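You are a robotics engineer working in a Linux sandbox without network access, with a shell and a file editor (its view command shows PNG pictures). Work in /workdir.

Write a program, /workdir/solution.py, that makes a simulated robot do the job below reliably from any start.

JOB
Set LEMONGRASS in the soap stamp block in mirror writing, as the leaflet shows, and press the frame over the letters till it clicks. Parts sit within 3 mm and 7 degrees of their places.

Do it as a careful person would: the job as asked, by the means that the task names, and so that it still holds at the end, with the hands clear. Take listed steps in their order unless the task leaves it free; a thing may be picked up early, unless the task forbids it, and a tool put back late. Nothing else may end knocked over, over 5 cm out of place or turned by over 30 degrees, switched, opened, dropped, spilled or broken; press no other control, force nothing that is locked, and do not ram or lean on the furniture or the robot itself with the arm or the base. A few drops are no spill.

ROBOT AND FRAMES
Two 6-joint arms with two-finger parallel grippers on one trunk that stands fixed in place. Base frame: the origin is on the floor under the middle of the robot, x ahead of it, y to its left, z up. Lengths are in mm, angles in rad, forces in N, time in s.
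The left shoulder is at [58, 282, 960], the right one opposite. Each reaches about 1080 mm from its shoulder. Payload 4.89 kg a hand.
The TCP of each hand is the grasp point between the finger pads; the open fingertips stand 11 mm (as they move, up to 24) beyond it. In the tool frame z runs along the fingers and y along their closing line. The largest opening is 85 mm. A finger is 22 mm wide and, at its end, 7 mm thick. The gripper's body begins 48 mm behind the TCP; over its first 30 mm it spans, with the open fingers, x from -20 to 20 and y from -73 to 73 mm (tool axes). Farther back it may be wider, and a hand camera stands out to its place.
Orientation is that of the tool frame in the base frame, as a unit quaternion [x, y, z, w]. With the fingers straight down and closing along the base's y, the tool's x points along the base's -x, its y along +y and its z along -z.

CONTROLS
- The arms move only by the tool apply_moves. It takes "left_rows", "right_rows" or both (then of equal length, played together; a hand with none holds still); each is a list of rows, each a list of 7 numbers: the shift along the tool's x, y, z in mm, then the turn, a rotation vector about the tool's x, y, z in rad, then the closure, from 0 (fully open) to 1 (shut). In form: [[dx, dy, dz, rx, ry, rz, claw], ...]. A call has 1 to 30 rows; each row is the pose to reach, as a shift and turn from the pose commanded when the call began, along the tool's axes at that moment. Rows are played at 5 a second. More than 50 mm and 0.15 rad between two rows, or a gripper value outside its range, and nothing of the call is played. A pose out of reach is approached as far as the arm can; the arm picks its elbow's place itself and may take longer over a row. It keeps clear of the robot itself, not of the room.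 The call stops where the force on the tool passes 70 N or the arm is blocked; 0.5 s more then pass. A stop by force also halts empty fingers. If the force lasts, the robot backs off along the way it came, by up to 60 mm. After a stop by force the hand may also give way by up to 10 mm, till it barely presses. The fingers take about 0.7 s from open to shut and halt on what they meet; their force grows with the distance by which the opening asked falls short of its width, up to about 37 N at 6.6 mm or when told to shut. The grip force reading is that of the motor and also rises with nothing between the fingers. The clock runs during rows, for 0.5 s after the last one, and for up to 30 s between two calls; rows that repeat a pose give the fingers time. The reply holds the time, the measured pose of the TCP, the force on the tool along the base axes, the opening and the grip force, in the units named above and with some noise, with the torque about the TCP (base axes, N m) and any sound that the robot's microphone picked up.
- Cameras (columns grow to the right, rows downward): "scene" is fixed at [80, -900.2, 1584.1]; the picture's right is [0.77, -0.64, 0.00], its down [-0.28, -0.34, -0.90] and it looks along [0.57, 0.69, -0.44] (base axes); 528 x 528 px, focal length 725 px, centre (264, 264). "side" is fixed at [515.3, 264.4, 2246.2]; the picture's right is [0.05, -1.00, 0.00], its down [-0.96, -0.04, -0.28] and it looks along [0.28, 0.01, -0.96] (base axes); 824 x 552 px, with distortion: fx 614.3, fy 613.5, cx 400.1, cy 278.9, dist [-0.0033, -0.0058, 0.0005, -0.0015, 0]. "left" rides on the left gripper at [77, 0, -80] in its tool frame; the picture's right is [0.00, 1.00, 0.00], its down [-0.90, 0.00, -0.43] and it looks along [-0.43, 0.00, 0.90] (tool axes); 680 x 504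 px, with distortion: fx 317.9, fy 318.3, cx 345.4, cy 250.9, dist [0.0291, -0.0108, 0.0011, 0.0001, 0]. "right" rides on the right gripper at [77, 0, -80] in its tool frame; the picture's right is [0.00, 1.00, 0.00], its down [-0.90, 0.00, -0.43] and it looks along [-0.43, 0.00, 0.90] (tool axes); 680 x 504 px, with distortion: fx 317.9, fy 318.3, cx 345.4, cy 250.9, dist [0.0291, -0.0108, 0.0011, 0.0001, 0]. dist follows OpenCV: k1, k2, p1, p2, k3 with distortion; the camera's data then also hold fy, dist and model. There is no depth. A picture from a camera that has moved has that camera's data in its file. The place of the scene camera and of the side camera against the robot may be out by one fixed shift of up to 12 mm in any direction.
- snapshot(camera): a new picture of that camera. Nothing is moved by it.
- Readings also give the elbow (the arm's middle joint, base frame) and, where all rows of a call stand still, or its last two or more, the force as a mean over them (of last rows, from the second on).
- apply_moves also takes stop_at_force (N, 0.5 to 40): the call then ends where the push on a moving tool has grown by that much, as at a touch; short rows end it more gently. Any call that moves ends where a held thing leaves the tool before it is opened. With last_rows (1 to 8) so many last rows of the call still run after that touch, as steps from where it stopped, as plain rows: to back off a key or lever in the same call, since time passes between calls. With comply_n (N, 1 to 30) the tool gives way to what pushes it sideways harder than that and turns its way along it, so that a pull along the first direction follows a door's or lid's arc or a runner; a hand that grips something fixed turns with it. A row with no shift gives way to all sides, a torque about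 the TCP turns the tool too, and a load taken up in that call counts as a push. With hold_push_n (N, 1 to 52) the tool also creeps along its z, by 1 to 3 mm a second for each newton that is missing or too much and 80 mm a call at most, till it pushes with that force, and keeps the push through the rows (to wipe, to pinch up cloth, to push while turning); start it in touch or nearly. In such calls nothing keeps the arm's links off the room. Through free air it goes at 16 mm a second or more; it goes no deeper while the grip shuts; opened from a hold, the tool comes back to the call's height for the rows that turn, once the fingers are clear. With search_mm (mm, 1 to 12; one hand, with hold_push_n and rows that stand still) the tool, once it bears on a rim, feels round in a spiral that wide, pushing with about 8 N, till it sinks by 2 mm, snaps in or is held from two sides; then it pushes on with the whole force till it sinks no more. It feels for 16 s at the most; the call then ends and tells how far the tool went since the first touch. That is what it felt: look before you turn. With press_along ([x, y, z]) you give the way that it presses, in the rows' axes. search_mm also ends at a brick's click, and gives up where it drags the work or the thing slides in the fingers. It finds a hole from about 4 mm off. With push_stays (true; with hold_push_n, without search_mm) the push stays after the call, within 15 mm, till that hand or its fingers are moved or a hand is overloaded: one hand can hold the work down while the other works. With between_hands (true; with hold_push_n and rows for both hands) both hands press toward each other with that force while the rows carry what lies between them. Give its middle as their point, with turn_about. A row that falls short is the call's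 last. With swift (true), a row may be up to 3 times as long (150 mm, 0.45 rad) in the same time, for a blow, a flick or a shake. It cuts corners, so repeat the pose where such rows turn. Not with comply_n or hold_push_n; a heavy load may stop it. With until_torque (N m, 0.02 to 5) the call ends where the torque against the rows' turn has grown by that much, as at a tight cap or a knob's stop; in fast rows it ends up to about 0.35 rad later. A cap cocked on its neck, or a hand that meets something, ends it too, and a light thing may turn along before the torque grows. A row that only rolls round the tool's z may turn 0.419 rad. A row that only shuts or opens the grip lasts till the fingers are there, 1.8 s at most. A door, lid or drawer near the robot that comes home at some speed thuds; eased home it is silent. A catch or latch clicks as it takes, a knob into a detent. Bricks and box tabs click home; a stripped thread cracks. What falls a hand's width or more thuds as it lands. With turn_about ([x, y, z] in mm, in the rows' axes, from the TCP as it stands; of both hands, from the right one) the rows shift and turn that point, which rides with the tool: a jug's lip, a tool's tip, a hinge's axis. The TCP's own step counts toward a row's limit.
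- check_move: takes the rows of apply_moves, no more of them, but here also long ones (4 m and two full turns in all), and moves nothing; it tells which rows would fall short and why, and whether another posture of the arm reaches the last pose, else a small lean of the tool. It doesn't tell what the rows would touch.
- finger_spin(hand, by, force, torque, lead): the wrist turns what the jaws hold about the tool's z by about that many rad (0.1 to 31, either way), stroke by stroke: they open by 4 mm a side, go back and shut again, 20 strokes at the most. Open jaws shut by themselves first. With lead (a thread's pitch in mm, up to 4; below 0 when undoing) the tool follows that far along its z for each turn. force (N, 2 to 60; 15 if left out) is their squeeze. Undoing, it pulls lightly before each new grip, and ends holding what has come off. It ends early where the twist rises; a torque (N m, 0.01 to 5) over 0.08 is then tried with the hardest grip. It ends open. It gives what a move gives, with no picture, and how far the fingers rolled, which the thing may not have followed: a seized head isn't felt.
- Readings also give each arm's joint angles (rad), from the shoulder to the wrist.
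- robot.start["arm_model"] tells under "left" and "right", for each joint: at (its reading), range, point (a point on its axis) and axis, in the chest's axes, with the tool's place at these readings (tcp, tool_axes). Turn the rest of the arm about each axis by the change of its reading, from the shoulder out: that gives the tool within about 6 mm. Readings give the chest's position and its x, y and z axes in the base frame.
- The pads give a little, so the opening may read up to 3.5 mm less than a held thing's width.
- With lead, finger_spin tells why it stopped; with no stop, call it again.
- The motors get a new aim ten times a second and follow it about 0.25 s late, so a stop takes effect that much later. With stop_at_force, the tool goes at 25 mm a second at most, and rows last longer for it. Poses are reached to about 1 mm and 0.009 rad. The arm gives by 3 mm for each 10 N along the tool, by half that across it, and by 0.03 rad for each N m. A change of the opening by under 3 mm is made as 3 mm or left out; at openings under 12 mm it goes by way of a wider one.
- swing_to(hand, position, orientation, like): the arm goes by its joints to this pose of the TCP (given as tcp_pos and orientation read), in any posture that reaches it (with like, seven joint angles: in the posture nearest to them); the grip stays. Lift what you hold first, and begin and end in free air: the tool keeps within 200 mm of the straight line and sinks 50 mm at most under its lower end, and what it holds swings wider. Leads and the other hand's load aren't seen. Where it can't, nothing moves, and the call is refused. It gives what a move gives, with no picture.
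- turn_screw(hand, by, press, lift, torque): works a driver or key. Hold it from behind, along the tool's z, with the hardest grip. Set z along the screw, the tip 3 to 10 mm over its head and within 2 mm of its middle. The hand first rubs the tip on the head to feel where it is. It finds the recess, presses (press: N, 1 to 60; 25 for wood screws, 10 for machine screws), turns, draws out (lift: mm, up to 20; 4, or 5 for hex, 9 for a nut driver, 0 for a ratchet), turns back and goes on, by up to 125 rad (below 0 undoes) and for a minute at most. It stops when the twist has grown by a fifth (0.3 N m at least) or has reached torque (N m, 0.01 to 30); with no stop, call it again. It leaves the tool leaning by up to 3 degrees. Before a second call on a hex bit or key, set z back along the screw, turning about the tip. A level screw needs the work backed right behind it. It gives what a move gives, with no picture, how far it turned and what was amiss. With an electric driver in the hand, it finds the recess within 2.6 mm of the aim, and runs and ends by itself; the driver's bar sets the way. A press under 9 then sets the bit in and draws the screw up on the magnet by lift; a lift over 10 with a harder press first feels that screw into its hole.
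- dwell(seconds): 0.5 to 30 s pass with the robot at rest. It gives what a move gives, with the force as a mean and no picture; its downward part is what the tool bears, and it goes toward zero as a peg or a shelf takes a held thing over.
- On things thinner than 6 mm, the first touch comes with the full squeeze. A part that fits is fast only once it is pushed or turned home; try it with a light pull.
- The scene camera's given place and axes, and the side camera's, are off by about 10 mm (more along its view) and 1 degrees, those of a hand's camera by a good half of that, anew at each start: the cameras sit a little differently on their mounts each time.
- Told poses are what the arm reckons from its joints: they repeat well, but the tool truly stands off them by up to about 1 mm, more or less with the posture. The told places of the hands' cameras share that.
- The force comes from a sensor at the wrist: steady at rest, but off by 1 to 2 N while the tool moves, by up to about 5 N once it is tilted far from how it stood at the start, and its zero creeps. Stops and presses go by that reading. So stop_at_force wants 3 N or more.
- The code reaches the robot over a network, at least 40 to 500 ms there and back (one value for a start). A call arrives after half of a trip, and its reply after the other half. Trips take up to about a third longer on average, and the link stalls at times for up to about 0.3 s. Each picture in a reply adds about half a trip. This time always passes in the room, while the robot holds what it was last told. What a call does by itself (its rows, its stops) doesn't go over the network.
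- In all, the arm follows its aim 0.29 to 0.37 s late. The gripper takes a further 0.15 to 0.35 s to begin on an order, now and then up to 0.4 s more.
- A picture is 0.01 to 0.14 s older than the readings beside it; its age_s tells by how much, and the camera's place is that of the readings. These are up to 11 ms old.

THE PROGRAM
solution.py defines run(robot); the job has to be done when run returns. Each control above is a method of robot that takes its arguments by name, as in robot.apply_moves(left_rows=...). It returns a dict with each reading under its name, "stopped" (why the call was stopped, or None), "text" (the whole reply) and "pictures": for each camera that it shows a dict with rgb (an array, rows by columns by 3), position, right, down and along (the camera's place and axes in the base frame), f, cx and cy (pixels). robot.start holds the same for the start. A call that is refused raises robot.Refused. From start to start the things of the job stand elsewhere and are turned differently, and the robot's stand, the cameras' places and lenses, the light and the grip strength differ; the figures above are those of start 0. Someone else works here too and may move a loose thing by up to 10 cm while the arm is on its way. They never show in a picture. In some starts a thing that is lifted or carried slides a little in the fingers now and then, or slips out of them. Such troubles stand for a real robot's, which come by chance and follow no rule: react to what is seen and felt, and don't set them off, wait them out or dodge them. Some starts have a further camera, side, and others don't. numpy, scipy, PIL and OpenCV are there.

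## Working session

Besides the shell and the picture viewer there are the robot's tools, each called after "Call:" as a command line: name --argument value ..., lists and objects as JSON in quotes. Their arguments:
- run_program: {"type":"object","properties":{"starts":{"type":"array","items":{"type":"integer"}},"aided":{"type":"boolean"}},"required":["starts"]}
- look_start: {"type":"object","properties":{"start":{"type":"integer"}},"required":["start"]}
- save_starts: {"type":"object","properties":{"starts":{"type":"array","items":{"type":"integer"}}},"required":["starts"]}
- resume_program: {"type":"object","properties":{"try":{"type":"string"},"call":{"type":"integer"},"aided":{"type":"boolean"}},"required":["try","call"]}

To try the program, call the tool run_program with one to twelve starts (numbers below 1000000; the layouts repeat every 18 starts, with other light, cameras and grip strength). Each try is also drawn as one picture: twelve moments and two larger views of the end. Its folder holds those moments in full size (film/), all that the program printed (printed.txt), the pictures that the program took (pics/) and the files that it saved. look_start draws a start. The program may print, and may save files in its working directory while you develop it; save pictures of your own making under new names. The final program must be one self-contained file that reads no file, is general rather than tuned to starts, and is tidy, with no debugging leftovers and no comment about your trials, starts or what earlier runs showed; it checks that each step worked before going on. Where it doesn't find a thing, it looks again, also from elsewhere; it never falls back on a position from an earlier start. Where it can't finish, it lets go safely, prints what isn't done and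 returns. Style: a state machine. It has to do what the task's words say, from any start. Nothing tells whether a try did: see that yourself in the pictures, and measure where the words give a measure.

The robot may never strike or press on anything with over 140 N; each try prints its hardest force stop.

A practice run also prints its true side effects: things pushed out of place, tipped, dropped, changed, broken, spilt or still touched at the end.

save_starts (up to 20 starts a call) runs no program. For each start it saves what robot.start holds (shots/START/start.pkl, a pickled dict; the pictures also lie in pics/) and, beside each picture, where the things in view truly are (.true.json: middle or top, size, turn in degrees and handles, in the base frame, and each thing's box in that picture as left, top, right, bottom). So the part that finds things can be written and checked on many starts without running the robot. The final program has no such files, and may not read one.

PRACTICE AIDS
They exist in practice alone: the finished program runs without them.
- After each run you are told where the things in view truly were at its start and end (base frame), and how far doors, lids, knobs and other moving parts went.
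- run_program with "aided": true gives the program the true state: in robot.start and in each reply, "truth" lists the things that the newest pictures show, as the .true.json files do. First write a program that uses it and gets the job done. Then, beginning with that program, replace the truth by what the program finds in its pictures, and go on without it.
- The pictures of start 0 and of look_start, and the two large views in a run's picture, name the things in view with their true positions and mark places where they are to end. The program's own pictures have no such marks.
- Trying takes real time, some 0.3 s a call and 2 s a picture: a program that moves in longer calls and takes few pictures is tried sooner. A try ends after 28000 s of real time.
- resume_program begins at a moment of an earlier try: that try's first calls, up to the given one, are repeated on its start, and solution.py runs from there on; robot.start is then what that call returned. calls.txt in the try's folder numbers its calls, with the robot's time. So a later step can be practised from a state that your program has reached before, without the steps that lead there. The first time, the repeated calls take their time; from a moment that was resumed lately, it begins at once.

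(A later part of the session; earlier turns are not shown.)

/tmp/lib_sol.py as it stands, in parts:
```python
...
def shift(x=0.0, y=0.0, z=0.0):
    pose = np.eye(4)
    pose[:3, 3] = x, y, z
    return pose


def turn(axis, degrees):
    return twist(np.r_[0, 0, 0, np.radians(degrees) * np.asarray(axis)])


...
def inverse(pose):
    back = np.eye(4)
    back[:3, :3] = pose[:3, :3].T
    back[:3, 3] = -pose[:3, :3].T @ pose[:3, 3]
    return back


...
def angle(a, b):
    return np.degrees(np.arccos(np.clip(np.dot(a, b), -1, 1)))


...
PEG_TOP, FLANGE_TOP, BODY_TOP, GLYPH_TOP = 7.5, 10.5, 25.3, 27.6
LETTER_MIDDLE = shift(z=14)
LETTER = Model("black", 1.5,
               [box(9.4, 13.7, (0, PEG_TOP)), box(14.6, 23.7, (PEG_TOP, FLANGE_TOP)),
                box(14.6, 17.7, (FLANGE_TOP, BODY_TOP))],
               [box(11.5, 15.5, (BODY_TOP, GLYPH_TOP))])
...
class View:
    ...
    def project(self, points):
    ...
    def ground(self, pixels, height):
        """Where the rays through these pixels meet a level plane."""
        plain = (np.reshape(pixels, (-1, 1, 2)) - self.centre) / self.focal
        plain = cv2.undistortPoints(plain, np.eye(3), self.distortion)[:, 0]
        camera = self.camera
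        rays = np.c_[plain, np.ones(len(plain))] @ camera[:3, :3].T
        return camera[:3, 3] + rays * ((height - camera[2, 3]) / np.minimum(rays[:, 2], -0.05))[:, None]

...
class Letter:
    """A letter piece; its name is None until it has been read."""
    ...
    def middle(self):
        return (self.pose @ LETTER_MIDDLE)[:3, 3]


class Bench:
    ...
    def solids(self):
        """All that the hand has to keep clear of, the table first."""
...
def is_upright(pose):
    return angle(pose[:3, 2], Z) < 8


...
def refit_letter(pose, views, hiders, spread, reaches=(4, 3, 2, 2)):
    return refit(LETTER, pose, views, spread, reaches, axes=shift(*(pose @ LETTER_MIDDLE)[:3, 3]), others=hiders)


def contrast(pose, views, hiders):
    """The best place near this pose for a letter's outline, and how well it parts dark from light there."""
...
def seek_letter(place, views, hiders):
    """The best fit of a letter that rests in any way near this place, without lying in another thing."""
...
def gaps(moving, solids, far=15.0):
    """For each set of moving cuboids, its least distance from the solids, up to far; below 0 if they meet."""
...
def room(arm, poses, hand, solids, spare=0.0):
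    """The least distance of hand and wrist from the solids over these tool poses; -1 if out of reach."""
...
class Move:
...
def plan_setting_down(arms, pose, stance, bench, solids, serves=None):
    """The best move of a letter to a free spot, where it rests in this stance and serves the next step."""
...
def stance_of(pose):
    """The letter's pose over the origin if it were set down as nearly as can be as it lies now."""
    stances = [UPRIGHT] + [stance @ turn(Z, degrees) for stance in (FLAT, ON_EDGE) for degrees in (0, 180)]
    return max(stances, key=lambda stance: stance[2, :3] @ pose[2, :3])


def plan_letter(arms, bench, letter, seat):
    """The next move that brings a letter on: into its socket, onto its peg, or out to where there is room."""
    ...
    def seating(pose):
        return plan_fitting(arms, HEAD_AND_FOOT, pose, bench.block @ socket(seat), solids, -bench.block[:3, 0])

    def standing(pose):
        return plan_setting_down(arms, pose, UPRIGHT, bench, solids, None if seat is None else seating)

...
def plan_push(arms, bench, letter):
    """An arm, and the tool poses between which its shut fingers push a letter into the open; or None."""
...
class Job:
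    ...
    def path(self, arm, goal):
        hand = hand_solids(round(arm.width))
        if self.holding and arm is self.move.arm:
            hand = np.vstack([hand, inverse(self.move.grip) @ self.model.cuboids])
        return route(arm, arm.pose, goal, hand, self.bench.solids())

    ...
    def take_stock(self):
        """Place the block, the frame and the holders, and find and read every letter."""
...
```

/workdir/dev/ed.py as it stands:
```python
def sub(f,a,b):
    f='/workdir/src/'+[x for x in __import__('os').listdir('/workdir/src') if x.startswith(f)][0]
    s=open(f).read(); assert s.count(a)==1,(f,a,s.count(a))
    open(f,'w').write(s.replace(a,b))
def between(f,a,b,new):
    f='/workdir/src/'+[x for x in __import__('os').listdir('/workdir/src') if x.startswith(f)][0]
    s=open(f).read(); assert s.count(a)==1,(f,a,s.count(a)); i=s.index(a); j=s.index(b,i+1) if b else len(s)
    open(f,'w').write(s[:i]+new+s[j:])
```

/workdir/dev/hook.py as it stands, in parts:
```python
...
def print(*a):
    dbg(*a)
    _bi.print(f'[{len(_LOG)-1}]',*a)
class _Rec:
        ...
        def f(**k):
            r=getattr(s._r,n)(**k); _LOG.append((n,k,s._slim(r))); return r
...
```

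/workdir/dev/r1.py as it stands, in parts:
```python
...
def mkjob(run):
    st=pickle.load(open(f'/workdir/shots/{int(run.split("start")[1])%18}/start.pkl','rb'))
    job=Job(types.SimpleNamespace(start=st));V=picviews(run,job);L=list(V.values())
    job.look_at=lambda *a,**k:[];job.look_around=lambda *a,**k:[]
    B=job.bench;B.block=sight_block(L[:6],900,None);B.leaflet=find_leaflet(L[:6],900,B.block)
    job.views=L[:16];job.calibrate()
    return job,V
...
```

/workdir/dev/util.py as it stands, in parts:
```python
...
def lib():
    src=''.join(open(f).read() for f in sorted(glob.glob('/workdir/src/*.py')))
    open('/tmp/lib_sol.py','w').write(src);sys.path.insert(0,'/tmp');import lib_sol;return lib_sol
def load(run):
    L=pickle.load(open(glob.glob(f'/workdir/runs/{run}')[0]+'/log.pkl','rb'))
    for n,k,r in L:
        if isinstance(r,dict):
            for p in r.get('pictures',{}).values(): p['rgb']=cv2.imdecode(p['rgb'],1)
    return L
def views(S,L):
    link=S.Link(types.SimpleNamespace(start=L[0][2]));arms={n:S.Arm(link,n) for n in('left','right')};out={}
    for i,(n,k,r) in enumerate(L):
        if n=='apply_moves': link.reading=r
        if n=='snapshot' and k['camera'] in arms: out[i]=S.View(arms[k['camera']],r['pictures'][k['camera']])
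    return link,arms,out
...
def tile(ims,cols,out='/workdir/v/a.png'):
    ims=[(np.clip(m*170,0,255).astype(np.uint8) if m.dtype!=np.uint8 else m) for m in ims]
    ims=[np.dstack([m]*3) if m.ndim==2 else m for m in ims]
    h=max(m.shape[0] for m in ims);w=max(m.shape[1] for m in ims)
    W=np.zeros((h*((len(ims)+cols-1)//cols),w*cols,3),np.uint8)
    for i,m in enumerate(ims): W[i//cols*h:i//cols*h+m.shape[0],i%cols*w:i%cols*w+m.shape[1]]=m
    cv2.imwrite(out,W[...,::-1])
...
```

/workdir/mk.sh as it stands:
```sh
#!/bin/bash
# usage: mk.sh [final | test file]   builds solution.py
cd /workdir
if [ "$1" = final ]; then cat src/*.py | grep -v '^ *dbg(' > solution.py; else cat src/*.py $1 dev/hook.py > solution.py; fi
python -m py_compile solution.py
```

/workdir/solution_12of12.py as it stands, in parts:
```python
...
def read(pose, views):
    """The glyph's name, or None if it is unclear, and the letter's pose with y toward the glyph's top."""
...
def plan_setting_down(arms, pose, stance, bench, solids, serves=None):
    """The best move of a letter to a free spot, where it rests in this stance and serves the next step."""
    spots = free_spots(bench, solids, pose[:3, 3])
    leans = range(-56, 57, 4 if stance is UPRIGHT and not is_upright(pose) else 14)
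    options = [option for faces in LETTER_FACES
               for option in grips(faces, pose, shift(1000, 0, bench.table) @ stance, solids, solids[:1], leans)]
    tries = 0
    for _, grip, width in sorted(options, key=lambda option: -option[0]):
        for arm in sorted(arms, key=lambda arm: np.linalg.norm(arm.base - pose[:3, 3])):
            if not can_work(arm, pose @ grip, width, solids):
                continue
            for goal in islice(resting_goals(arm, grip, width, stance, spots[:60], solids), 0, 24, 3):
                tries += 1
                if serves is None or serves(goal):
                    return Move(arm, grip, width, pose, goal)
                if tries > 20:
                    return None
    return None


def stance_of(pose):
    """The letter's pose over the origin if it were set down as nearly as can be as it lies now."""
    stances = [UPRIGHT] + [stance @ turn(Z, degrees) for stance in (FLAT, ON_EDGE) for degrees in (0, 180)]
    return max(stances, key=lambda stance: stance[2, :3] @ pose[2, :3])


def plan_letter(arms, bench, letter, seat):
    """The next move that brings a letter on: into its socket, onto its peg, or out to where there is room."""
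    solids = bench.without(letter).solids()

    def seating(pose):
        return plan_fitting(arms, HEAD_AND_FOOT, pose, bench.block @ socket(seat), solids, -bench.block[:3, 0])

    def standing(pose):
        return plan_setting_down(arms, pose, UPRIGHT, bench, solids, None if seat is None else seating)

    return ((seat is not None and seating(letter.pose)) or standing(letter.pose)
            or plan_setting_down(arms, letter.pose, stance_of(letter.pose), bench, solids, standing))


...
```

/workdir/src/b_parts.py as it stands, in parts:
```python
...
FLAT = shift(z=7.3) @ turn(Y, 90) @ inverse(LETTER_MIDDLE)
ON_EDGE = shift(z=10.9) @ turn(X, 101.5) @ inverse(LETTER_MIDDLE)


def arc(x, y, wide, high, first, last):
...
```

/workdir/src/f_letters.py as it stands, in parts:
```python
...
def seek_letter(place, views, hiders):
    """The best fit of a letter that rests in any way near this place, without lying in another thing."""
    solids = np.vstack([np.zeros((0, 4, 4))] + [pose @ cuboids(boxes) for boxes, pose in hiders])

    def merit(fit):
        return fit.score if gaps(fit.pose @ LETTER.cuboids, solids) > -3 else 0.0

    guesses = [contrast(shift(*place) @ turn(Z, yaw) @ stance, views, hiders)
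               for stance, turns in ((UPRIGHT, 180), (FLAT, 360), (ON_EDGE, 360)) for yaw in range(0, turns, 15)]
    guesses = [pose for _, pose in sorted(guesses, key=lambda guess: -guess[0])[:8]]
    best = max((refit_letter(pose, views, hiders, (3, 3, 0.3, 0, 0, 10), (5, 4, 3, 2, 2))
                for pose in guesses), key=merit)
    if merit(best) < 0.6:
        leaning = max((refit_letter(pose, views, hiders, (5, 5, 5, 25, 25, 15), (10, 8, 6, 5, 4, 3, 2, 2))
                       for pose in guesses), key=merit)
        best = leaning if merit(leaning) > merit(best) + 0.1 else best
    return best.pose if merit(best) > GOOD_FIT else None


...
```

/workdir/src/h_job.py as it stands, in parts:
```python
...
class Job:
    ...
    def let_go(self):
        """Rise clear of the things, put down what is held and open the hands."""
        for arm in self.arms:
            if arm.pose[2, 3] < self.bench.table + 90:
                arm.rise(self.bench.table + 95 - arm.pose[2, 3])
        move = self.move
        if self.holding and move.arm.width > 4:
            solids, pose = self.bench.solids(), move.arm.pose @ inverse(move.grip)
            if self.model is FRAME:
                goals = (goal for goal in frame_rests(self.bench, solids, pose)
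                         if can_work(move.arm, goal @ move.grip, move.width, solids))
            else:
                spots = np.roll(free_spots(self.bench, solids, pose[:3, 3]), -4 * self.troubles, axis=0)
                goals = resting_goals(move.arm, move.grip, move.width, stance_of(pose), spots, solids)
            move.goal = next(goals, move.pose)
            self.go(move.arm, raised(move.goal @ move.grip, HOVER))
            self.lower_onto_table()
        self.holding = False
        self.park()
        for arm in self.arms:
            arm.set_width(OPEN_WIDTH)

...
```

```bash
cd /workdir/dev && sed -n '/^\[381\]/,/^\[424\]/p' ../runs/024_start4012/debug.txt | cut -c1-130; cat > r7.py <<'E'
from util import *
S=lib();from lib_sol import *
r=sys.argv[1];L=pickle.load(open(f'/workdir/runs/{r}/log.pkl','rb'))[:int(sys.argv[3])+1]
for i,(n,k,q) in enumerate(L):
    if isinstance(q,dict):
        for p in q.get('pictures',{}).values(): p['rgb']=cv2.imdecode(p['rgb'],1) if i>=int(sys.argv[2]) else np.full((8,8,3),200,np.uint8)
link,arms,V=views(S,L);cal=pickle.load(open(f'/workdir/runs/{r}/cal.pkl','rb'))
for a in arms.values(): a.camera_error=cal[a.name];a.calibrated=True
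W=[v for i,v in V.items() if i>=int(sys.argv[2])]
p=W[-2].ground(np.array([[345.,191.]]),914)[0];print(p,[i for i in V if i>=int(sys.argv[2])])
ims=[];rr=90;z=400/2/rr
for v in W[-3:]:
    c=v.project(p[None])[0];ims.append(cv2.warpAffine(((v.rgb/v.white).clip(0,1.3)**.7*215).clip(0,255).astype(np.uint8),np.array([[z,0,z*(rr-c[0])],[0,z,z*(rr-c[1])]]),(400,400),flags=cv2.INTER_CUBIC))
tile(ims,3)
for v in W: v.arm.link=None
pickle.dump((W,p),open('/tmp/w.pkl','wb'))
E
python r7.py 024_start4012 384 402
```

```text
[381] letters: L* E* M* O* T S G P ? R S A
[384] pick None right <0.84 n66 -0.6 -1.1 -0.0 0.0 -0.0 -0.3>
[388] take 14.8 14.6 [0.0 -0.4 -1.0] [-1.4, 0.2, 1.6]
[391] in hand <0.78 n19 0.4 -0.3 0.4 0.1 0.1 -0.1> <0.91 n18 0.0 -0.4 1.4 0.1 -1.4 -0.1>
[393] down [0.3 -0.4 -3.0] [-1.2, -0.2, 1.8] stopped in row 14 (right hand): the force on the tool changed by as much as was asked
[402] stands None [0.7 -0.2 -5.0] 1.7
[405] pick None right <0.82 n66 -0.0 0.1 0.0 -0.0 -0.0 0.2>
[409] take 14.8 14.6 [-0.2 -0.4 0.2] [-1.2, -0.1, 1.4]
[412] in hand <0.95 n16 -0.2 -0.4 -0.1 0.1 -0.0 -0.1> <0.96 n16 -0.1 -0.4 -0.1 0.1 -0.0 -0.1>
[415] down [0.1 -0.3 -4.7] [-0.9, 0.0, 1.7] stopped in row 4 (right hand): the force on the tool changed by as much as was asked; 
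[424] stands None [-0.2 0.6 -4.9] 1.6
[ 758.4 -414.7  914. ] [384, 391, 398, 400, 402]
```

View /workdir/v/a.png

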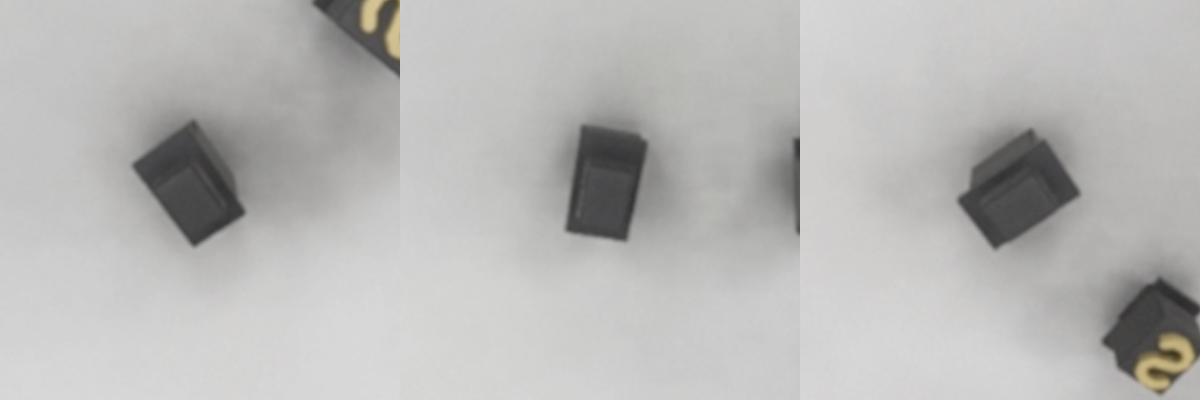

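```bash
cd /workdir/dev && python - <<'E'
from ed import *
sub('b','''ON_EDGE = shift(z=10.9) @ turn(X, 101.5) @ inverse(LETTER_MIDDLE)
''','''ON_EDGE = shift(z=10.9) @ turn(X, 101.5) @ inverse(LETTER_MIDDLE)
ON_HEAD = shift(z=GLYPH_TOP) @ turn(X, 180)
''')
sub('f','''    guesses = [contrast(shift(*place) @ turn(Z, yaw) @ stance, views, hiders)
               for stance, turns in ((UPRIGHT, 180), (FLAT, 360), (ON_EDGE, 360)) for yaw in range(0, turns, 15)]
''','''    stances = (UPRIGHT, 180), (FLAT, 360), (ON_EDGE, 360), (ON_HEAD, 180)
    guesses = [contrast(shift(*place) @ turn(Z, yaw) @ stance, views, hiders)
               for stance, turns in stances for yaw in range(0, turns, 15)]
''')
between('g','def stance_of','def plan_letter','''def stances_near(pose):
    """The ways of setting down a letter that lies like this; those first that tip it least."""
    stances = [UPRIGHT] + [stance @ turn(Z, degrees) for stance in (FLAT, ON_EDGE) for degrees in (0, 180)]
    return sorted(stances, key=lambda stance: tipping(pose, stance))


def tipping(pose, stance):
    return angle(pose[2, :3], stance[2, :3])


''')
sub('g','''    """The next move that brings a letter on: into its socket, onto its peg, or out to where there is room."""''',
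'''    """The next move that brings a letter on: into its socket, onto its peg, or to where it can be stood up."""''')
sub('g','''    return ((seat is not None and seating(letter.pose)) or standing(letter.pose)
            or plan_setting_down(arms, letter.pose, stance_of(letter.pose), bench, solids, standing))
''','''    detours = (plan_setting_down(arms, letter.pose, stance, bench, solids, standing)
               for stance in stances_near(letter.pose))
    return (seat is not None and seating(letter.pose)) or standing(letter.pose) or next(filter(None, detours), None)
''')
sub('g','''4 if stance is UPRIGHT and not is_upright(pose) else 14)''','''4 if tipping(pose, stance) > 8 else 14)''')
sub('h','stance_of(pose), spots, solids)','stances_near(pose)[0], spots, solids)')
E
grep -n "stance_of" ../src/*.py; cat > r8.py <<'E'
from r1 import *
import time
W,p=pickle.load(open('/tmp/w.pkl','rb'));W=W[-3:]
job,V=mkjob('023_start3022');B=job.bench;job.views=[v for i,v in V.items() if i<=100 and v.tool[2,3]>1000];job.take_stock();del V
place=np.array([756,-413,B.table])
for name,st in (('up',UPRIGHT),('head',ON_HEAD)):
    g=max((contrast(shift(*place)@turn(Z,y)@st,W,[]) for y in range(0,180,15)),key=lambda g:g[0])
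    print(name,g[0],refit_letter(g[1],W,[],(3,3,.3,0,0,10),(5,4,3,2,2)).score)
pose=seek_letter(place,W,[]);print(f(pose),angle(pose[:3,2],Z))
rng=np.random.default_rng(1);out=[]
while len(out)<30:
    pose=shift(rng.uniform(B.edge+20,900),rng.uniform(-420,420),B.table)@turn(Z,rng.uniform(0,360))@ON_HEAD
    if gaps(pose@LETTER.cuboids,B.solids()[1:])<0: continue
    l=Letter(pose);B.letters.append(l);t=time.time();mv=plan_letter(job.arms,B,l,None)
    s=f'{angle(mv.goal[:3,2],Z):.0f}/{mv.width:.0f}' if mv else 'P' if plan_push(job.arms,B,l) else '-'
    B.letters.pop();out.append(f'({pose[0,3]:.0f},{pose[1,3]:.0f}):{s} {time.time()-t:.0f}s')
print(*out,sep='; ')
E
python r8.py
```

```text
up 0.15720989527525725 0.4781506674800863
head 0.20623685912159848 0.9303172037685143
(753.7,-413.5,926.8,80.2) 180.0
(815,378):102/15 1s; (783,242):90/24 3s; (751,268):102/15 1s; (876,316):102/15 1s; (773,-414):102/15 1s; (851,282):102/15 2s; (894,-294):102/15 2s; (870,324):102/15 1s; (871,-367):102/15 1s; (846,-270):- 3s; (828,285):102/15 1s; (895,231):90/24 3s; (814,239):102/15 2s; (873,-315):90/24 3s; (835,163):102/15 1s; (760,410):102/15 1s; (812,396):102/15 2s; (883,-406):102/15 2s; (831,257):102/15 1s; (793,245):102/15 1s; (876,195):102/15 1s; (776,238):90/24 3s; (738,389):102/15 1s; (892,249):102/15 1s; (873,369):102/15 1s; (776,-338):102/15 1s; (839,89):90/24 3s; (793,-403):102/15 1s; (870,-368):102/15 2s; (894,213):90/24 3s
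```

```bash
cd /workdir/dev && cat > r9.py <<'E'
from r1 import *
for r in sys.argv[1:]:
    run=os.path.basename(r);job,V=mkjob(run);B=job.bench
    job.views=[v for i,v in V.items() if i<=100 and v.tool[2,3]>1000];job.take_stock()
    print(run,len(B.letters),[f"{l.name or '?'}({l.middle[0]:.0f},{l.middle[1]:.0f},{l.middle[2]:.0f}):{angle(l.pose[:3,2],Z):.0f}" for l in B.letters if not l.in_holder],flush=True)
E
(OMP_NUM_THREADS=1 python r9.py /workdir/runs/022_* & OMP_NUM_THREADS=1 python r9.py /workdir/runs/023_*; wait) | tr -d "'" | sort; cd ..; ./mk.sh; sed -n '314,319p' runs/024_start4012/calls.txt
```

```text
022_start3006 12 [?(772,-309,906):90, ?(876,-292,906):90, ?(766,137,910):101, ?(651,-90,910):102]
022_start3009 12 [?(896,202,911):102, ?(820,18,911):102]
022_start3012 12 [?(764,-106,906):90, ?(697,324,910):102]
022_start3015 12 [?(818,-352,906):90, ?(776,227,907):90, ?(673,225,907):90]
022_start3018 12 [?(877,272,907):90, ?(733,-233,907):90, ?(866,-401,911):102, ?(851,68,907):90, ?(765,194,910):102]
022_start3021 12 [?(717,-302,907):90, ?(673,244,908):90, ?(683,-203,911):102, E(845,287,914):0, S(733,136,914):0, L(817,-104,914):0]
023_start3007 12 [?(722,287,907):90, ?(784,-354,907):90, ?(678,183,907):90]
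023_start3010 12 [?(882,321,907):90, ?(839,-267,907):90, ?(673,-178,907):90, ?(698,267,911):102]
023_start3013 12 [?(685,190,908):90, ?(872,-243,907):90, ?(740,111,907):90, L(720,-275,914):0]
023_start3016 12 [R(768,86,913):0]
023_start3019 12 [?(589,150,908):90, ?(672,-363,907):90, ?(659,270,908):90, ?(755,-356,907):90]
023_start3022 12 [?(739,-353,906):90, ?(860,-291,910):102, A(824,-319,913):0]
314 672.9 s apply_moves
315 675.1 s apply_moves
316 680.0 s apply_moves
317 681.8 s apply_moves
318 685.6 s apply_moves
319 686.9 s apply_moves
```

Call:
resume_program --try "024_start4012" --call 321

```text
start 4012: the program ran to its end; ended at 1263 s after 272 calls; force stops 0; side effects: none; picture: runs/025_start4012/film.png
truly, at the start (base frame, mm): soap stamp block middle [788.0, -38.0, 910.0], turned -89.0 degrees; letter l middle [738.0, -236.0, 924.0], turned -93.0 degrees; letter e middle [775.0, 158.0, 924.0], turned 91.0 degrees; letter m middle [720.0, 112.0, 924.0], turned -89.0 degrees; letter o middle [776.0, 113.0, 924.0], turned -89.0 degrees; letter n middle [860.0, -292.0, 911.0], turned 79.0 degrees; letter g middle [797.0, -194.0, 924.0], turned 87.0 degrees; letter r middle [718.0, 202.0, 924.0], turned -89.0 degrees; letter a middle [824.0, -320.0, 914.0], turned -96.0 degrees; letter s middle [719.0, 157.0, 924.0], turned -89.0 degrees; letter s middle [739.0, -354.0, 907.0], turned 29.0 degrees; stamp frame middle [705.0, -44.0, 910.0], turned -89.0 degrees; letter p middle [736.0, -281.0, 924.0], turned -93.0 degrees; narrow white tray middle [705.0, -44.0, 903.0], turned -89.0 degrees; beige letter holder middle [766.0, -238.0, 909.0], turned -93.0 degrees
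truly, at the end (base frame, mm): soap stamp block middle [788.0, -38.0, 910.0], turned -89.0 degrees; letter l middle [790.0, -110.0, 926.0], turned -89.0 degrees; letter e middle [789.0, -94.0, 926.0], turned -89.0 degrees; letter m middle [789.0, -78.0, 926.0], turned -89.0 degrees; letter o middle [789.0, -62.0, 926.0], turned -89.0 degrees; letter n middle [788.0, -46.0, 926.0], turned 91.0 degrees; letter g middle [789.0, -30.0, 926.0], turned -89.0 degrees; letter r middle [788.0, -14.0, 926.0], turned -89.0 degrees; letter a middle [788.0, 2.0, 926.0], turned -89.0 degrees; letter s middle [787.0, 18.0, 926.0], turned -89.0 degrees; letter s middle [788.0, 34.0, 926.0], turned 91.0 degrees; stamp frame middle [788.0, -38.0, 927.0], turned -89.0 degrees
[272] Done: LEMONGRASS is set and the frame has clicked home.
cpu 26 pics 71
```

```bash
cd /workdir && for d in runs/01[2-7]_* runs/02[1-4]_*; do grep -H -v "^cpu\|Done:\|TEST\|^$" $d/printed.txt | sed 's#runs/##; s#/printed.txt:# #; s/did not get where it was sent: stopped in row [0-9]* ([a-z]* hand)//; s/; the commanded.*//' | cut -c1-120; done | grep -i "slip\|left the tool\|frame\|slid\|shifted" | head -40; ls -d runs/01[2-7]_* runs/02[1-4]_* | wc -l; cat dev/t_drop.py; grep -H "" runs/0{18,19,20}_*/printed.txt | grep -i "TEST\|drop\|Done" | cut -c6-120
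```

```text
013_start10 [74] SEAT_LETTER: the part has slipped from the fingers
014_start6 [506] Not done: 0 of 10 letters are set, and the frame is not pressed home.
016_start13 [397] FIT_FRAME: the block is no longer where it was
016_start4 [327] PICK_LETTER: the left arm : the held thing left the tool
017_start303 [101] SEAT_LETTER: the part has shifted in the fingers
017_start303 [252] SET_DOWN: the right arm : the held thing left the tool
022_start3006 SEAT_LETTER: the right arm : the held thing left the tool
022_start3012 SET_DOWN: the left arm : the held thing left the tool
022_start3012 FIT_FRAME: the part has slipped from the fingers
023_start3019 PICK_LETTER: the right arm : the held thing left the tool
024_start4012 [316] SET_DOWN: the right arm : the held thing left the tool
024_start4012 [1743] Not done: 4 of 10 letters are set, and the frame is not pressed home.
51


import random as _rnd
_aim=Job.aim
def _aim2(self, seat, stand_off):
    n=getattr(self,'_dropped',0)
    if self.letter is None and n<3:
        self._dropped=n+1
        arm=self.move.arm
        goal=self.bench.block @ shift(*stand_off) @ seat @ self.move.grip
        d=_rnd.SystemRandom().uniform(*[(54,66),(3,10),(8,50)][n])
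        self.go(arm, self.bench.block @ shift(y=-d) @ inverse(self.bench.block) @ goal)
        print('DROP',round(d))
        arm.set_width(46); arm.set_width(0)
        self.troubles=1
    return _aim(self, seat, stand_off)
Job.aim=_aim2
018_start1007/printed.txt:[265] DROP 15 22
018_start1007/printed.txt:[776] Not done: 10 of 10 letters are set, and the frame is not pressed home.
018_start1016/printed.txt:[310] DROP 4 24
018_start1016/printed.txt:[394] Done: LEMONGRASS is set and the frame has clicked home.
018_start1017/printed.txt:[440] DROP 17 29
018_start1017/printed.txt:[840] Not done: 10 of 10 letters are set, and the frame is not pressed home.
018_start1019/printed.txt:[447] DROP 7 27
018_start1019/printed.txt:[531] Done: LEMONGRASS is set and the frame has clicked home.
018_start1024/printed.txt:[427] DROP 13 18
018_start1024/printed.txt:[519] Done: LEMONGRASS is set and the frame has clicked home.
018_start1027/printed.txt:[425] DROP 13 26
018_start1027/printed.txt:[511] Done: LEMONGRASS is set and the frame has clicked home.
019_start1043/printed.txt:[265] DROP 59
019_start1043/printed.txt:[354] DROP 22
019_start1043/printed.txt:[417] DROP 27
019_start1043/printed.txt:[805] Not done: 10 of 10 letters are set, and the frame is not pressed home.
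019_start1052/printed.txt:[303] DROP 61
019_start1052/printed.txt:[446] DROP 6
019_start1052/printed.txt:[554] Not done: 10 of 10 letters are set, and the frame is not pressed home.
019_start1061/printed.txt:[267] DROP 59
019_start1061/printed.txt:[356] DROP 4
019_start1061/printed.txt:[471] Not done: 10 of 10 letters are set, and the frame is not pressed home.
019_start1070/printed.txt:[309] DROP 58
019_start1070/printed.txt:[390] Not done: 10 of 10 letters are set, and the frame is not pressed home.
020_start1079/printed.txt:[267] DROP 59
020_start1079/printed.txt:[349] DROP 7
020_start1079/printed.txt:[410] DROP 32
020_start1079/printed.txt:[714] Not done: 10 of 10 letters are set, and the frame is not pressed home.
020_start1081/printed.txt:[385] DROP 58
020_start1081/printed.txt:[467] DROP 5
020_start1081/printed.txt:[535] DROP 32
020_start1081/printed.txt:[783] Not done: 10 of 10 letters are set, and the frame is not pressed home.
020_start1085/printed.txt:[467] DROP 56
020_start1085/printed.txt:[555] DROP 6
020_start1085/printed.txt:[617] DROP 23
020_start1085/printed.txt:[899] Not done: 10 of 10 letters are set, and the frame is not pressed home.
020_start1088/printed.txt:[304] DROP 63
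020_start1088/printed.txt:[391] DROP 10
020_start1088/printed.txt:[537] DROP 26
020_start1088/printed.txt:[854] Not done: 10 of 10 letters are set, and the frame is not pressed home.
```

```bash
cd /workdir && ./mk.sh final && wc -l solution.py && awk 'length>120' solution.py; grep -n "dbg\|open(\|pickle\|truth\|TEST" solution.py; diff solution_12of12.py solution.py; python - <<'E'
import ast,re,collections
s=open('/workdir/solution.py').read();t=ast.parse(s);c=collections.Counter(re.findall(r'\w+',s))
names={n.name for n in ast.walk(t) if isinstance(n,(ast.FunctionDef,ast.ClassDef))}|{n.id for n in ast.walk(t) if isinstance(n,ast.Name)}
print('used once:',sorted(n for n in names if c[n]==1 and n not in dir(__builtins__)))
E
```

```text
1789 solution.py
182a183
> ON_HEAD = shift(z=GLYPH_TOP) @ turn(X, 180)
225c226
< LEAFLET = turn(X, 61) @ cuboids([box(436, (-10, 312), (-150, 4))])
---
> LEAFLET_SLOPE, LEAFLET_BOX = turn(X, 61), box(436, (-10, 312), (-150, 4))
227c228,230
< BEHIND_LEAFLET = cuboids([box(1600, (55, 500), (0, 70)), box(1600, (170, 500), (0, 260))])
---
> 
> # The room behind the leaflet in which other things may stand, in the leaflet's frame.
> LOW_CLUTTER, TALL_CLUTTER = box(1600, (55, 500), (0, 70)), box(1600, (170, 500), (0, 260))
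437a441
>     "not table": lambda red, green, blue: np.ptp([red, green, blue], axis=0) + (0.6 - green).clip(0),
673a678,687
> def gather_past(leaflet, views, material, points):
>     """The same, with NaN also where the leaflet hides a point."""
>     values, back = gather(views, material, points), inverse(leaflet @ LEAFLET_SLOPE)
>     local = carry(back, points)
>     for view, seen in zip(views, values):
>         eye, there = carry(back, view.camera[:3, 3]), np.isfinite(seen)
>         seen[there] = np.where(first_hit(eye, local[there] - eye, LEAFLET_BOX[None]) < 1, np.nan, seen[there])
>     return values
> 
> 
737,742c751,771
<     for left, right in product(places, repeat=2):
<         if abs(left[1] - right[1] - PRINT_SPAN) < 30 and abs(left[0] - right[0]) < 60:
<             rough = shift(*(left + right) / 2 - PRINT_HEIGHT * Z) @ turn(Z, heading(right - left))
<             return max((rough @ shift(y=back - PRINT_SETBACK) @ turn(Z, degrees)
<                         for back, degrees in product(range(-10, 11, 2), range(-4, 5))), key=line)
<     return None
---
>     roughs = [shift(*(left + right) / 2 - PRINT_HEIGHT * Z) @ turn(Z, heading(right - left))
>               for left, right in product(places, repeat=2)
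>               if abs(left[1] - right[1] - PRINT_SPAN) < 30 and abs(left[0] - right[0]) < 60]
>     poses = [rough @ shift(y=back - PRINT_SETBACK) @ turn(Z, degrees)
>              for rough, back, degrees in product(roughs, range(-10, 11, 2), range(-4, 5))]
>     return max(poses, key=line, default=None)
> 
> 
> def find_clutter(views, bench):
>     """Boxes for the room behind the leaflet, less the strips in which the table is seen to be bare."""
>     (_, nearest, _), (_, farthest, height) = LOW_CLUTTER
>     xs, ys = np.arange(-780, 781, 20.0), np.arange(nearest, 201, 5.0)
>     places = carry(bench.leaflet, grid(xs, ys))
>     bare = (gather_past(bench.leaflet, views, "not table", places) < 0.12).any(0)
>     bare[:, abs(xs) < LEAFLET_BOX[1, 0] + 25] = True
>     for letter in bench.letters:
>         bare |= np.linalg.norm(places - letter.middle, axis=2) < 26
>     bare[-1] = False
>     fronts = (ys[bare.argmin(0)] - 30).clip(nearest)
>     return [box((x - 45, x + 45), (front, farthest), (0, height))
>             for x, front in zip(xs, fronts) if front < TALL_CLUTTER[0, 1]]
775c804
<         self.holders, self.letters = [], []
---
>         self.holders, self.letters, self.clutter = [], [], [LOW_CLUTTER]
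833c862,863
<             solids += [self.leaflet @ LEAFLET, self.leaflet @ BEHIND_LEAFLET]
---
>             solids += [self.leaflet @ LEAFLET_SLOPE @ cuboids([LEAFLET_BOX]),
>                        self.leaflet @ cuboids([*self.clutter, TALL_CLUTTER])]
909a940
>     stances = (UPRIGHT, 180), (FLAT, 360), (ON_EDGE, 360), (ON_HEAD, 180)
911c942
<                for stance, turns in ((UPRIGHT, 180), (FLAT, 360), (ON_EDGE, 360)) for yaw in range(0, turns, 15)]
---
>                for stance, turns in stances for yaw in range(0, turns, 15)]
924c955
<     xs, ys = np.arange(bench.edge, bench.leaflet[0, 3] + 70, 2.5), np.arange(-520, 520, 2.5)
---
>     xs, ys = np.arange(bench.edge, bench.leaflet[0, 3] + 145, 2.5), np.arange(-520, 520, 2.5)
927c958
<     votes = cv2.GaussianBlur(mean_seen(gather(views, "ink", places + 10 * Z), 0), (0, 0), 1.6)
---
>     votes = cv2.GaussianBlur(mean_seen(gather_past(bench.leaflet, views, "ink", places + 10 * Z), 0), (0, 0), 1.6)
1122c1153
<     leans = range(-56, 57, 4 if stance is UPRIGHT and not is_upright(pose) else 14)
---
>     leans = range(-56, 57, 4 if tipping(pose, stance) > 8 else 14)
1139,1140c1170,1171
< def stance_of(pose):
<     """The letter's pose over the origin if it were set down as nearly as can be as it lies now."""
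---
> def stances_near(pose):
>     """The ways of setting down a letter that lies like this; those first that tip it least."""
1142c1173,1177
<     return max(stances, key=lambda stance: stance[2, :3] @ pose[2, :3])
---
>     return sorted(stances, key=lambda stance: tipping(pose, stance))
> 
> 
> def tipping(pose, stance):
>     return angle(pose[2, :3], stance[2, :3])
1146c1181
<     """The next move that brings a letter on: into its socket, onto its peg, or out to where there is room."""
---
>     """The next move that brings a letter on: into its socket, onto its peg, or to where it can be stood up."""
1155,1156c1190,1192
<     return ((seat is not None and seating(letter.pose)) or standing(letter.pose)
<             or plan_setting_down(arms, letter.pose, stance_of(letter.pose), bench, solids, standing))
---
>     detours = (plan_setting_down(arms, letter.pose, stance, bench, solids, standing)
>                for stance in stances_near(letter.pose))
>     return (seat is not None and seating(letter.pose)) or standing(letter.pose) or next(filter(None, detours), None)
1405c1441
<         self.letters_set = len(bench.row)
---
>         bench.clutter, self.letters_set = find_clutter(views, bench), len(bench.row)
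1732c1768
<                 goals = resting_goals(move.arm, move.grip, move.width, stance_of(pose), spots, solids)
---
>                 goals = resting_goals(move.arm, move.grip, move.width, stances_near(pose)[0], spots, solids)
used once: ['calibrate', 'check_row', 'check_stamp', 'choose', 'fit_frame', 'give_up', 'pick_frame', 'pick_letter', 'press_frame', 'push_out', 'recover', 'seat_letter', 'set_down', 'survey', 'take_stock']
```

Call:
run_program --starts '[5006,5009,5012,5015,5018,5021]'

```text
start 5006: the simulator could not run this start; take another

start 5009: the program ran to its end; ended at 1074 s after 488 calls; force stops 0; side effects: none; picture: runs/026_start5009/film.png
truly, at the start (base frame, mm): soap stamp block middle [837.0, -101.0, 910.0], turned -98.0 degrees; letter l middle [875.0, -400.0, 907.0], turned 86.0 degrees; letter e middle [843.0, 117.0, 924.0], turned 84.0 degrees; letter m middle [783.0, 77.0, 924.0], turned -96.0 degrees; letter o middle [839.0, 72.0, 924.0], turned -96.0 degrees; letter n middle [858.0, -340.0, 924.0], turned -90.0 degrees; letter g middle [858.0, -250.0, 924.0], turned 90.0 degrees; letter r middle [792.0, 167.0, 924.0], turned -96.0 degrees; letter a middle [802.0, -250.0, 924.0], turned -90.0 degrees; letter s middle [870.0, 237.0, 907.0], turned -7.0 degrees; letter s middle [729.0, -353.0, 907.0], turned 28.0 degrees; stamp frame middle [723.0, -82.0, 910.0], turned -84.0 degrees; narrow white tray middle [723.0, -82.0, 903.0], turned -84.0 degrees; letter p middle [802.0, -340.0, 924.0], turned -90.0 degrees; beige letter holder middle [830.0, -295.0, 909.0], turned -90.0 degrees
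truly, at the end (base frame, mm): soap stamp block middle [837.0, -101.0, 910.0], turned -98.0 degrees; letter l middle [826.0, -172.0, 926.0], turned -98.0 degrees; letter e middle [829.0, -157.0, 926.0], turned -98.0 degrees; letter m middle [831.0, -141.0, 926.0], turned -98.0 degrees; letter o middle [834.0, -125.0, 926.0], turned -99.0 degrees; letter n middle [836.0, -109.0, 926.0], turned -99.0 degrees; letter g middle [838.0, -93.0, 926.0], turned -98.0 degrees; letter r middle [841.0, -77.0, 926.0], turned -98.0 degrees; letter a middle [843.0, -61.0, 926.0], turned -98.0 degrees; letter s middle [848.0, -29.0, 926.0], turned 82.0 degrees; letter s middle [845.0, -45.0, 926.0], turned -98.0 degrees; stamp frame middle [837.0, -101.0, 927.0], turned -98.0 degrees
PICK_LETTER: the fingers did not close on the part
Done: LEMONGRASS is set and the frame has clicked home.

start 5012: the program ran to its end; ended at 1015 s after 485 calls; force stops 0; side effects: none; picture: runs/026_start5012/film.png
truly, at the start (base frame, mm): soap stamp block middle [677.0, 28.0, 910.0], turned -91.0 degrees; letter l middle [729.0, -310.0, 907.0], turned -108.0 degrees; letter e middle [708.0, 215.0, 924.0], turned 90.0 degrees; letter m middle [652.0, 170.0, 924.0], turned -90.0 degrees; letter o middle [708.0, 170.0, 924.0], turned -90.0 degrees; letter n middle [703.0, -238.0, 924.0], turned -85.0 degrees; letter g middle [695.0, -149.0, 924.0], turned 95.0 degrees; letter r middle [652.0, 260.0, 924.0], turned -90.0 degrees; letter a middle [640.0, -154.0, 924.0], turned -85.0 degrees; letter s middle [652.0, 215.0, 924.0], turned -90.0 degrees; letter s middle [699.0, -194.0, 924.0], turned -85.0 degrees; stamp frame middle [565.0, 43.0, 910.0], turned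 -85.0 degrees; brown letter holder middle [680.0, 215.0, 909.0], turned -90.0 degrees; letter t middle [708.0, 260.0, 924.0], turned -90.0 degrees; narrow white tray middle [565.0, 43.0, 903.0], turned -85.0 degrees; letter p middle [648.0, -243.0, 924.0], turned -85.0 degrees
truly, at the end (base frame, mm): soap stamp block middle [677.0, 28.0, 910.0], turned -91.0 degrees; letter l middle [676.0, -44.0, 926.0], turned -91.0 degrees; letter e middle [677.0, -29.0, 926.0], turned -91.0 degrees; letter m middle [677.0, -13.0, 926.0], turned -91.0 degrees; letter o middle [677.0, 4.0, 926.0], turned -91.0 degrees; letter n middle [678.0, 20.0, 926.0], turned -91.0 degrees; letter g middle [678.0, 36.0, 926.0], turned -91.0 degrees; letter r middle [678.0, 52.0, 926.0], turned -91.0 degrees; letter a middle [678.0, 68.0, 926.0], turned -91.0 degrees; letter s middle [678.0, 100.0, 926.0], turned -91.0 degrees; letter s middle [678.0, 84.0, 926.0], turned -91.0 degrees; stamp frame middle [677.0, 28.0, 927.0], turned -91.0 degrees; letter p middle [648.0, -243.0, 924.0], turned -85.0 degrees
PICK_LETTER: the letter is no longer where it was
SEAT_LETTER: the left arm did not get where it was sent: stopped in row 21 (left hand): the held thing left the tool; the commanded pose is now the measured one
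PICK_LETTER: the right arm did not get where it was sent: stopped in row 7 (right hand): the held thing left the tool; the commanded pose is now the measured one
Done: LEMONGRASS is set and the frame has clicked home.

start 5015: the simulator could not run this start; take another

start 5018: the program ran to its end; ended at 867 s after 381 calls; force stops 0; side effects: none; picture: runs/026_start5018/film.png
truly, at the start (base frame, mm): soap stamp block middle [699.0, -53.0, 910.0], turned -92.0 degrees; letter l middle [643.0, -270.0, 924.0], turned -87.0 degrees; letter e middle [707.0, 169.0, 924.0], turned 87.0 degrees; letter m middle [588.0, 69.0, 911.0], turned 133.0 degrees; letter o middle [705.0, 124.0, 924.0], turned -93.0 degrees; letter n middle [782.0, -317.0, 911.0], turned -93.0 degrees; letter g middle [697.0, -222.0, 924.0], turned 93.0 degrees; letter r middle [654.0, 217.0, 924.0], turned -93.0 degrees; letter a middle [641.0, -225.0, 924.0], turned -87.0 degrees; letter s middle [651.0, 172.0, 924.0], turned -93.0 degrees; letter s middle [699.0, -267.0, 924.0], turned -87.0 degrees; stamp frame middle [554.0, -99.0, 910.0], turned -89.0 degrees; narrow white tray middle [554.0, -99.0, 903.0], turned -89.0 degrees; letter p middle [646.0, -315.0, 924.0], turned -87.0 degrees; beige letter holder middle [671.0, -269.0, 909.0], turned -87.0 degrees; letter t middle [709.0, 214.0, 924.0], turned -93.0 degrees
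truly, at the end (base frame, mm): soap stamp block middle [699.0, -53.0, 910.0], turned -92.0 degrees; letter l middle [696.0, -125.0, 926.0], turned -93.0 degrees; letter e middle [697.0, -109.0, 926.0], turned -93.0 degrees; letter m middle [698.0, -93.0, 926.0], turned -92.0 degrees; letter o middle [698.0, -77.0, 926.0], turned -93.0 degrees; letter n middle [699.0, -62.0, 926.0], turned -92.0 degrees; letter g middle [699.0, -45.0, 926.0], turned -93.0 degrees; letter r middle [700.0, -29.0, 926.0], turned -93.0 degrees; letter a middle [700.0, -14.0, 926.0], turned -92.0 degrees; letter s middle [702.0, 18.0, 926.0], turned -92.0 degrees; letter s middle [701.0, 2.0, 926.0], turned -92.0 degrees; stamp frame middle [699.0, -53.0, 927.0], turned -92.0 degrees; letter p middle [646.0, -315.0, 924.0], turned -87.0 degrees; beige letter holder middle [671.0, -269.0, 909.0], turned -87.0 degrees
Done: LEMONGRASS is set and the frame has clicked home.

start 5021: the program ran to its end; ended at 689 s after 287 calls; force stops 0; side effects: none; picture: runs/026_start5021/film.png
truly, at the start (base frame, mm): soap stamp block middle [770.0, -55.0, 910.0], turned -91.0 degrees; letter l middle [747.0, -251.0, 924.0], turned -92.0 degrees; letter e middle [808.0, 165.0, 924.0], turned 90.0 degrees; letter m middle [752.0, 120.0, 924.0], turned -90.0 degrees; letter o middle [808.0, 120.0, 924.0], turned -90.0 degrees; letter n middle [802.0, -298.0, 924.0], turned -92.0 degrees; letter g middle [805.0, -208.0, 924.0], turned 88.0 degrees; letter r middle [752.0, 210.0, 924.0], turned -90.0 degrees; letter a middle [749.0, -206.0, 924.0], turned -92.0 degrees; letter s middle [752.0, 165.0, 924.0], turned -90.0 degrees; letter s middle [803.0, -253.0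, 924.0], turned -92.0 degrees; stamp frame middle [666.0, -50.0, 910.0], turned -98.0 degrees; letter p middle [746.0, -296.0, 924.0], turned -92.0 degrees; brown letter holder middle [780.0, 165.0, 909.0], turned -90.0 degrees; letter t middle [808.0, 210.0, 924.0], turned -90.0 degrees; beige letter holder middle [775.0, -252.0, 909.0], turned -92.0 degrees
truly, at the end (base frame, mm): soap stamp block middle [770.0, -55.0, 910.0], turned -91.0 degrees; letter l middle [769.0, -126.0, 926.0], turned -91.0 degrees; letter e middle [769.0, -111.0, 926.0], turned -92.0 degrees; letter m middle [769.0, -95.0, 926.0], turned -91.0 degrees; letter o middle [770.0, -79.0, 926.0], turned -91.0 degrees; letter n middle [770.0, -62.0, 926.0], turned -91.0 degrees; letter g middle [771.0, -46.0, 926.0], turned -91.0 degrees; letter r middle [771.0, -31.0, 926.0], turned -91.0 degrees; letter a middle [771.0, -15.0, 926.0], turned -91.0 degrees; letter s middle [772.0, 17.0, 926.0], turned -91.0 degrees; letter s middle [772.0, 1.0, 926.0], turned -91.0 degrees; stamp frame middle [770.0, -55.0, 927.0], turned -91.0 degrees
Done: LEMONGRASS is set and the frame has clicked home.
```

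```bash
cd /workdir; ls -d runs/026_*; for s in 5006 5015; do ls -la runs/026_start$s 2>&1 | head; done; free -m; df -h /workdir | tail -1; du -sh runs
```

```text
runs/026_start5006
runs/026_start5009
runs/026_start5012
runs/026_start5015
runs/026_start5018
runs/026_start5021
total 148
drwxr-xr-x   4 agent agent  4096 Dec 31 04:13 .
drwxr-xr-x 105 agent agent  4096 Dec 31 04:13 ..
drwxr-xr-x   2 agent agent 36864 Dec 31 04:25 .link
drwxr-xr-x   2 agent agent 12288 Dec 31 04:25 pics
-rw-r--r--   1 agent agent   265 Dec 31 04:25 printed.txt
-rw-r--r--   1 agent agent 84502 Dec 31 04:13 solution.py
total 148
drwxr-xr-x   4 agent agent  4096 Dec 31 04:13 .
drwxr-xr-x 105 agent agent  4096 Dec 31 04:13 ..
drwxr-xr-x   2 agent agent 36864 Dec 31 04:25 .link
drwxr-xr-x   2 agent agent 12288 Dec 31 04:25 pics
-rw-r--r--   1 agent agent   174 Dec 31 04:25 printed.txt
-rw-r--r--   1 agent agent 84502 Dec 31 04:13 solution.py
               total        used        free      shared  buff/cache   available
Mem:            3984         366        3346          13         517        3617
Swap:              0           0           0
/dev/vda        252G  9.5G   72G  12% /
8.0G	runs
```

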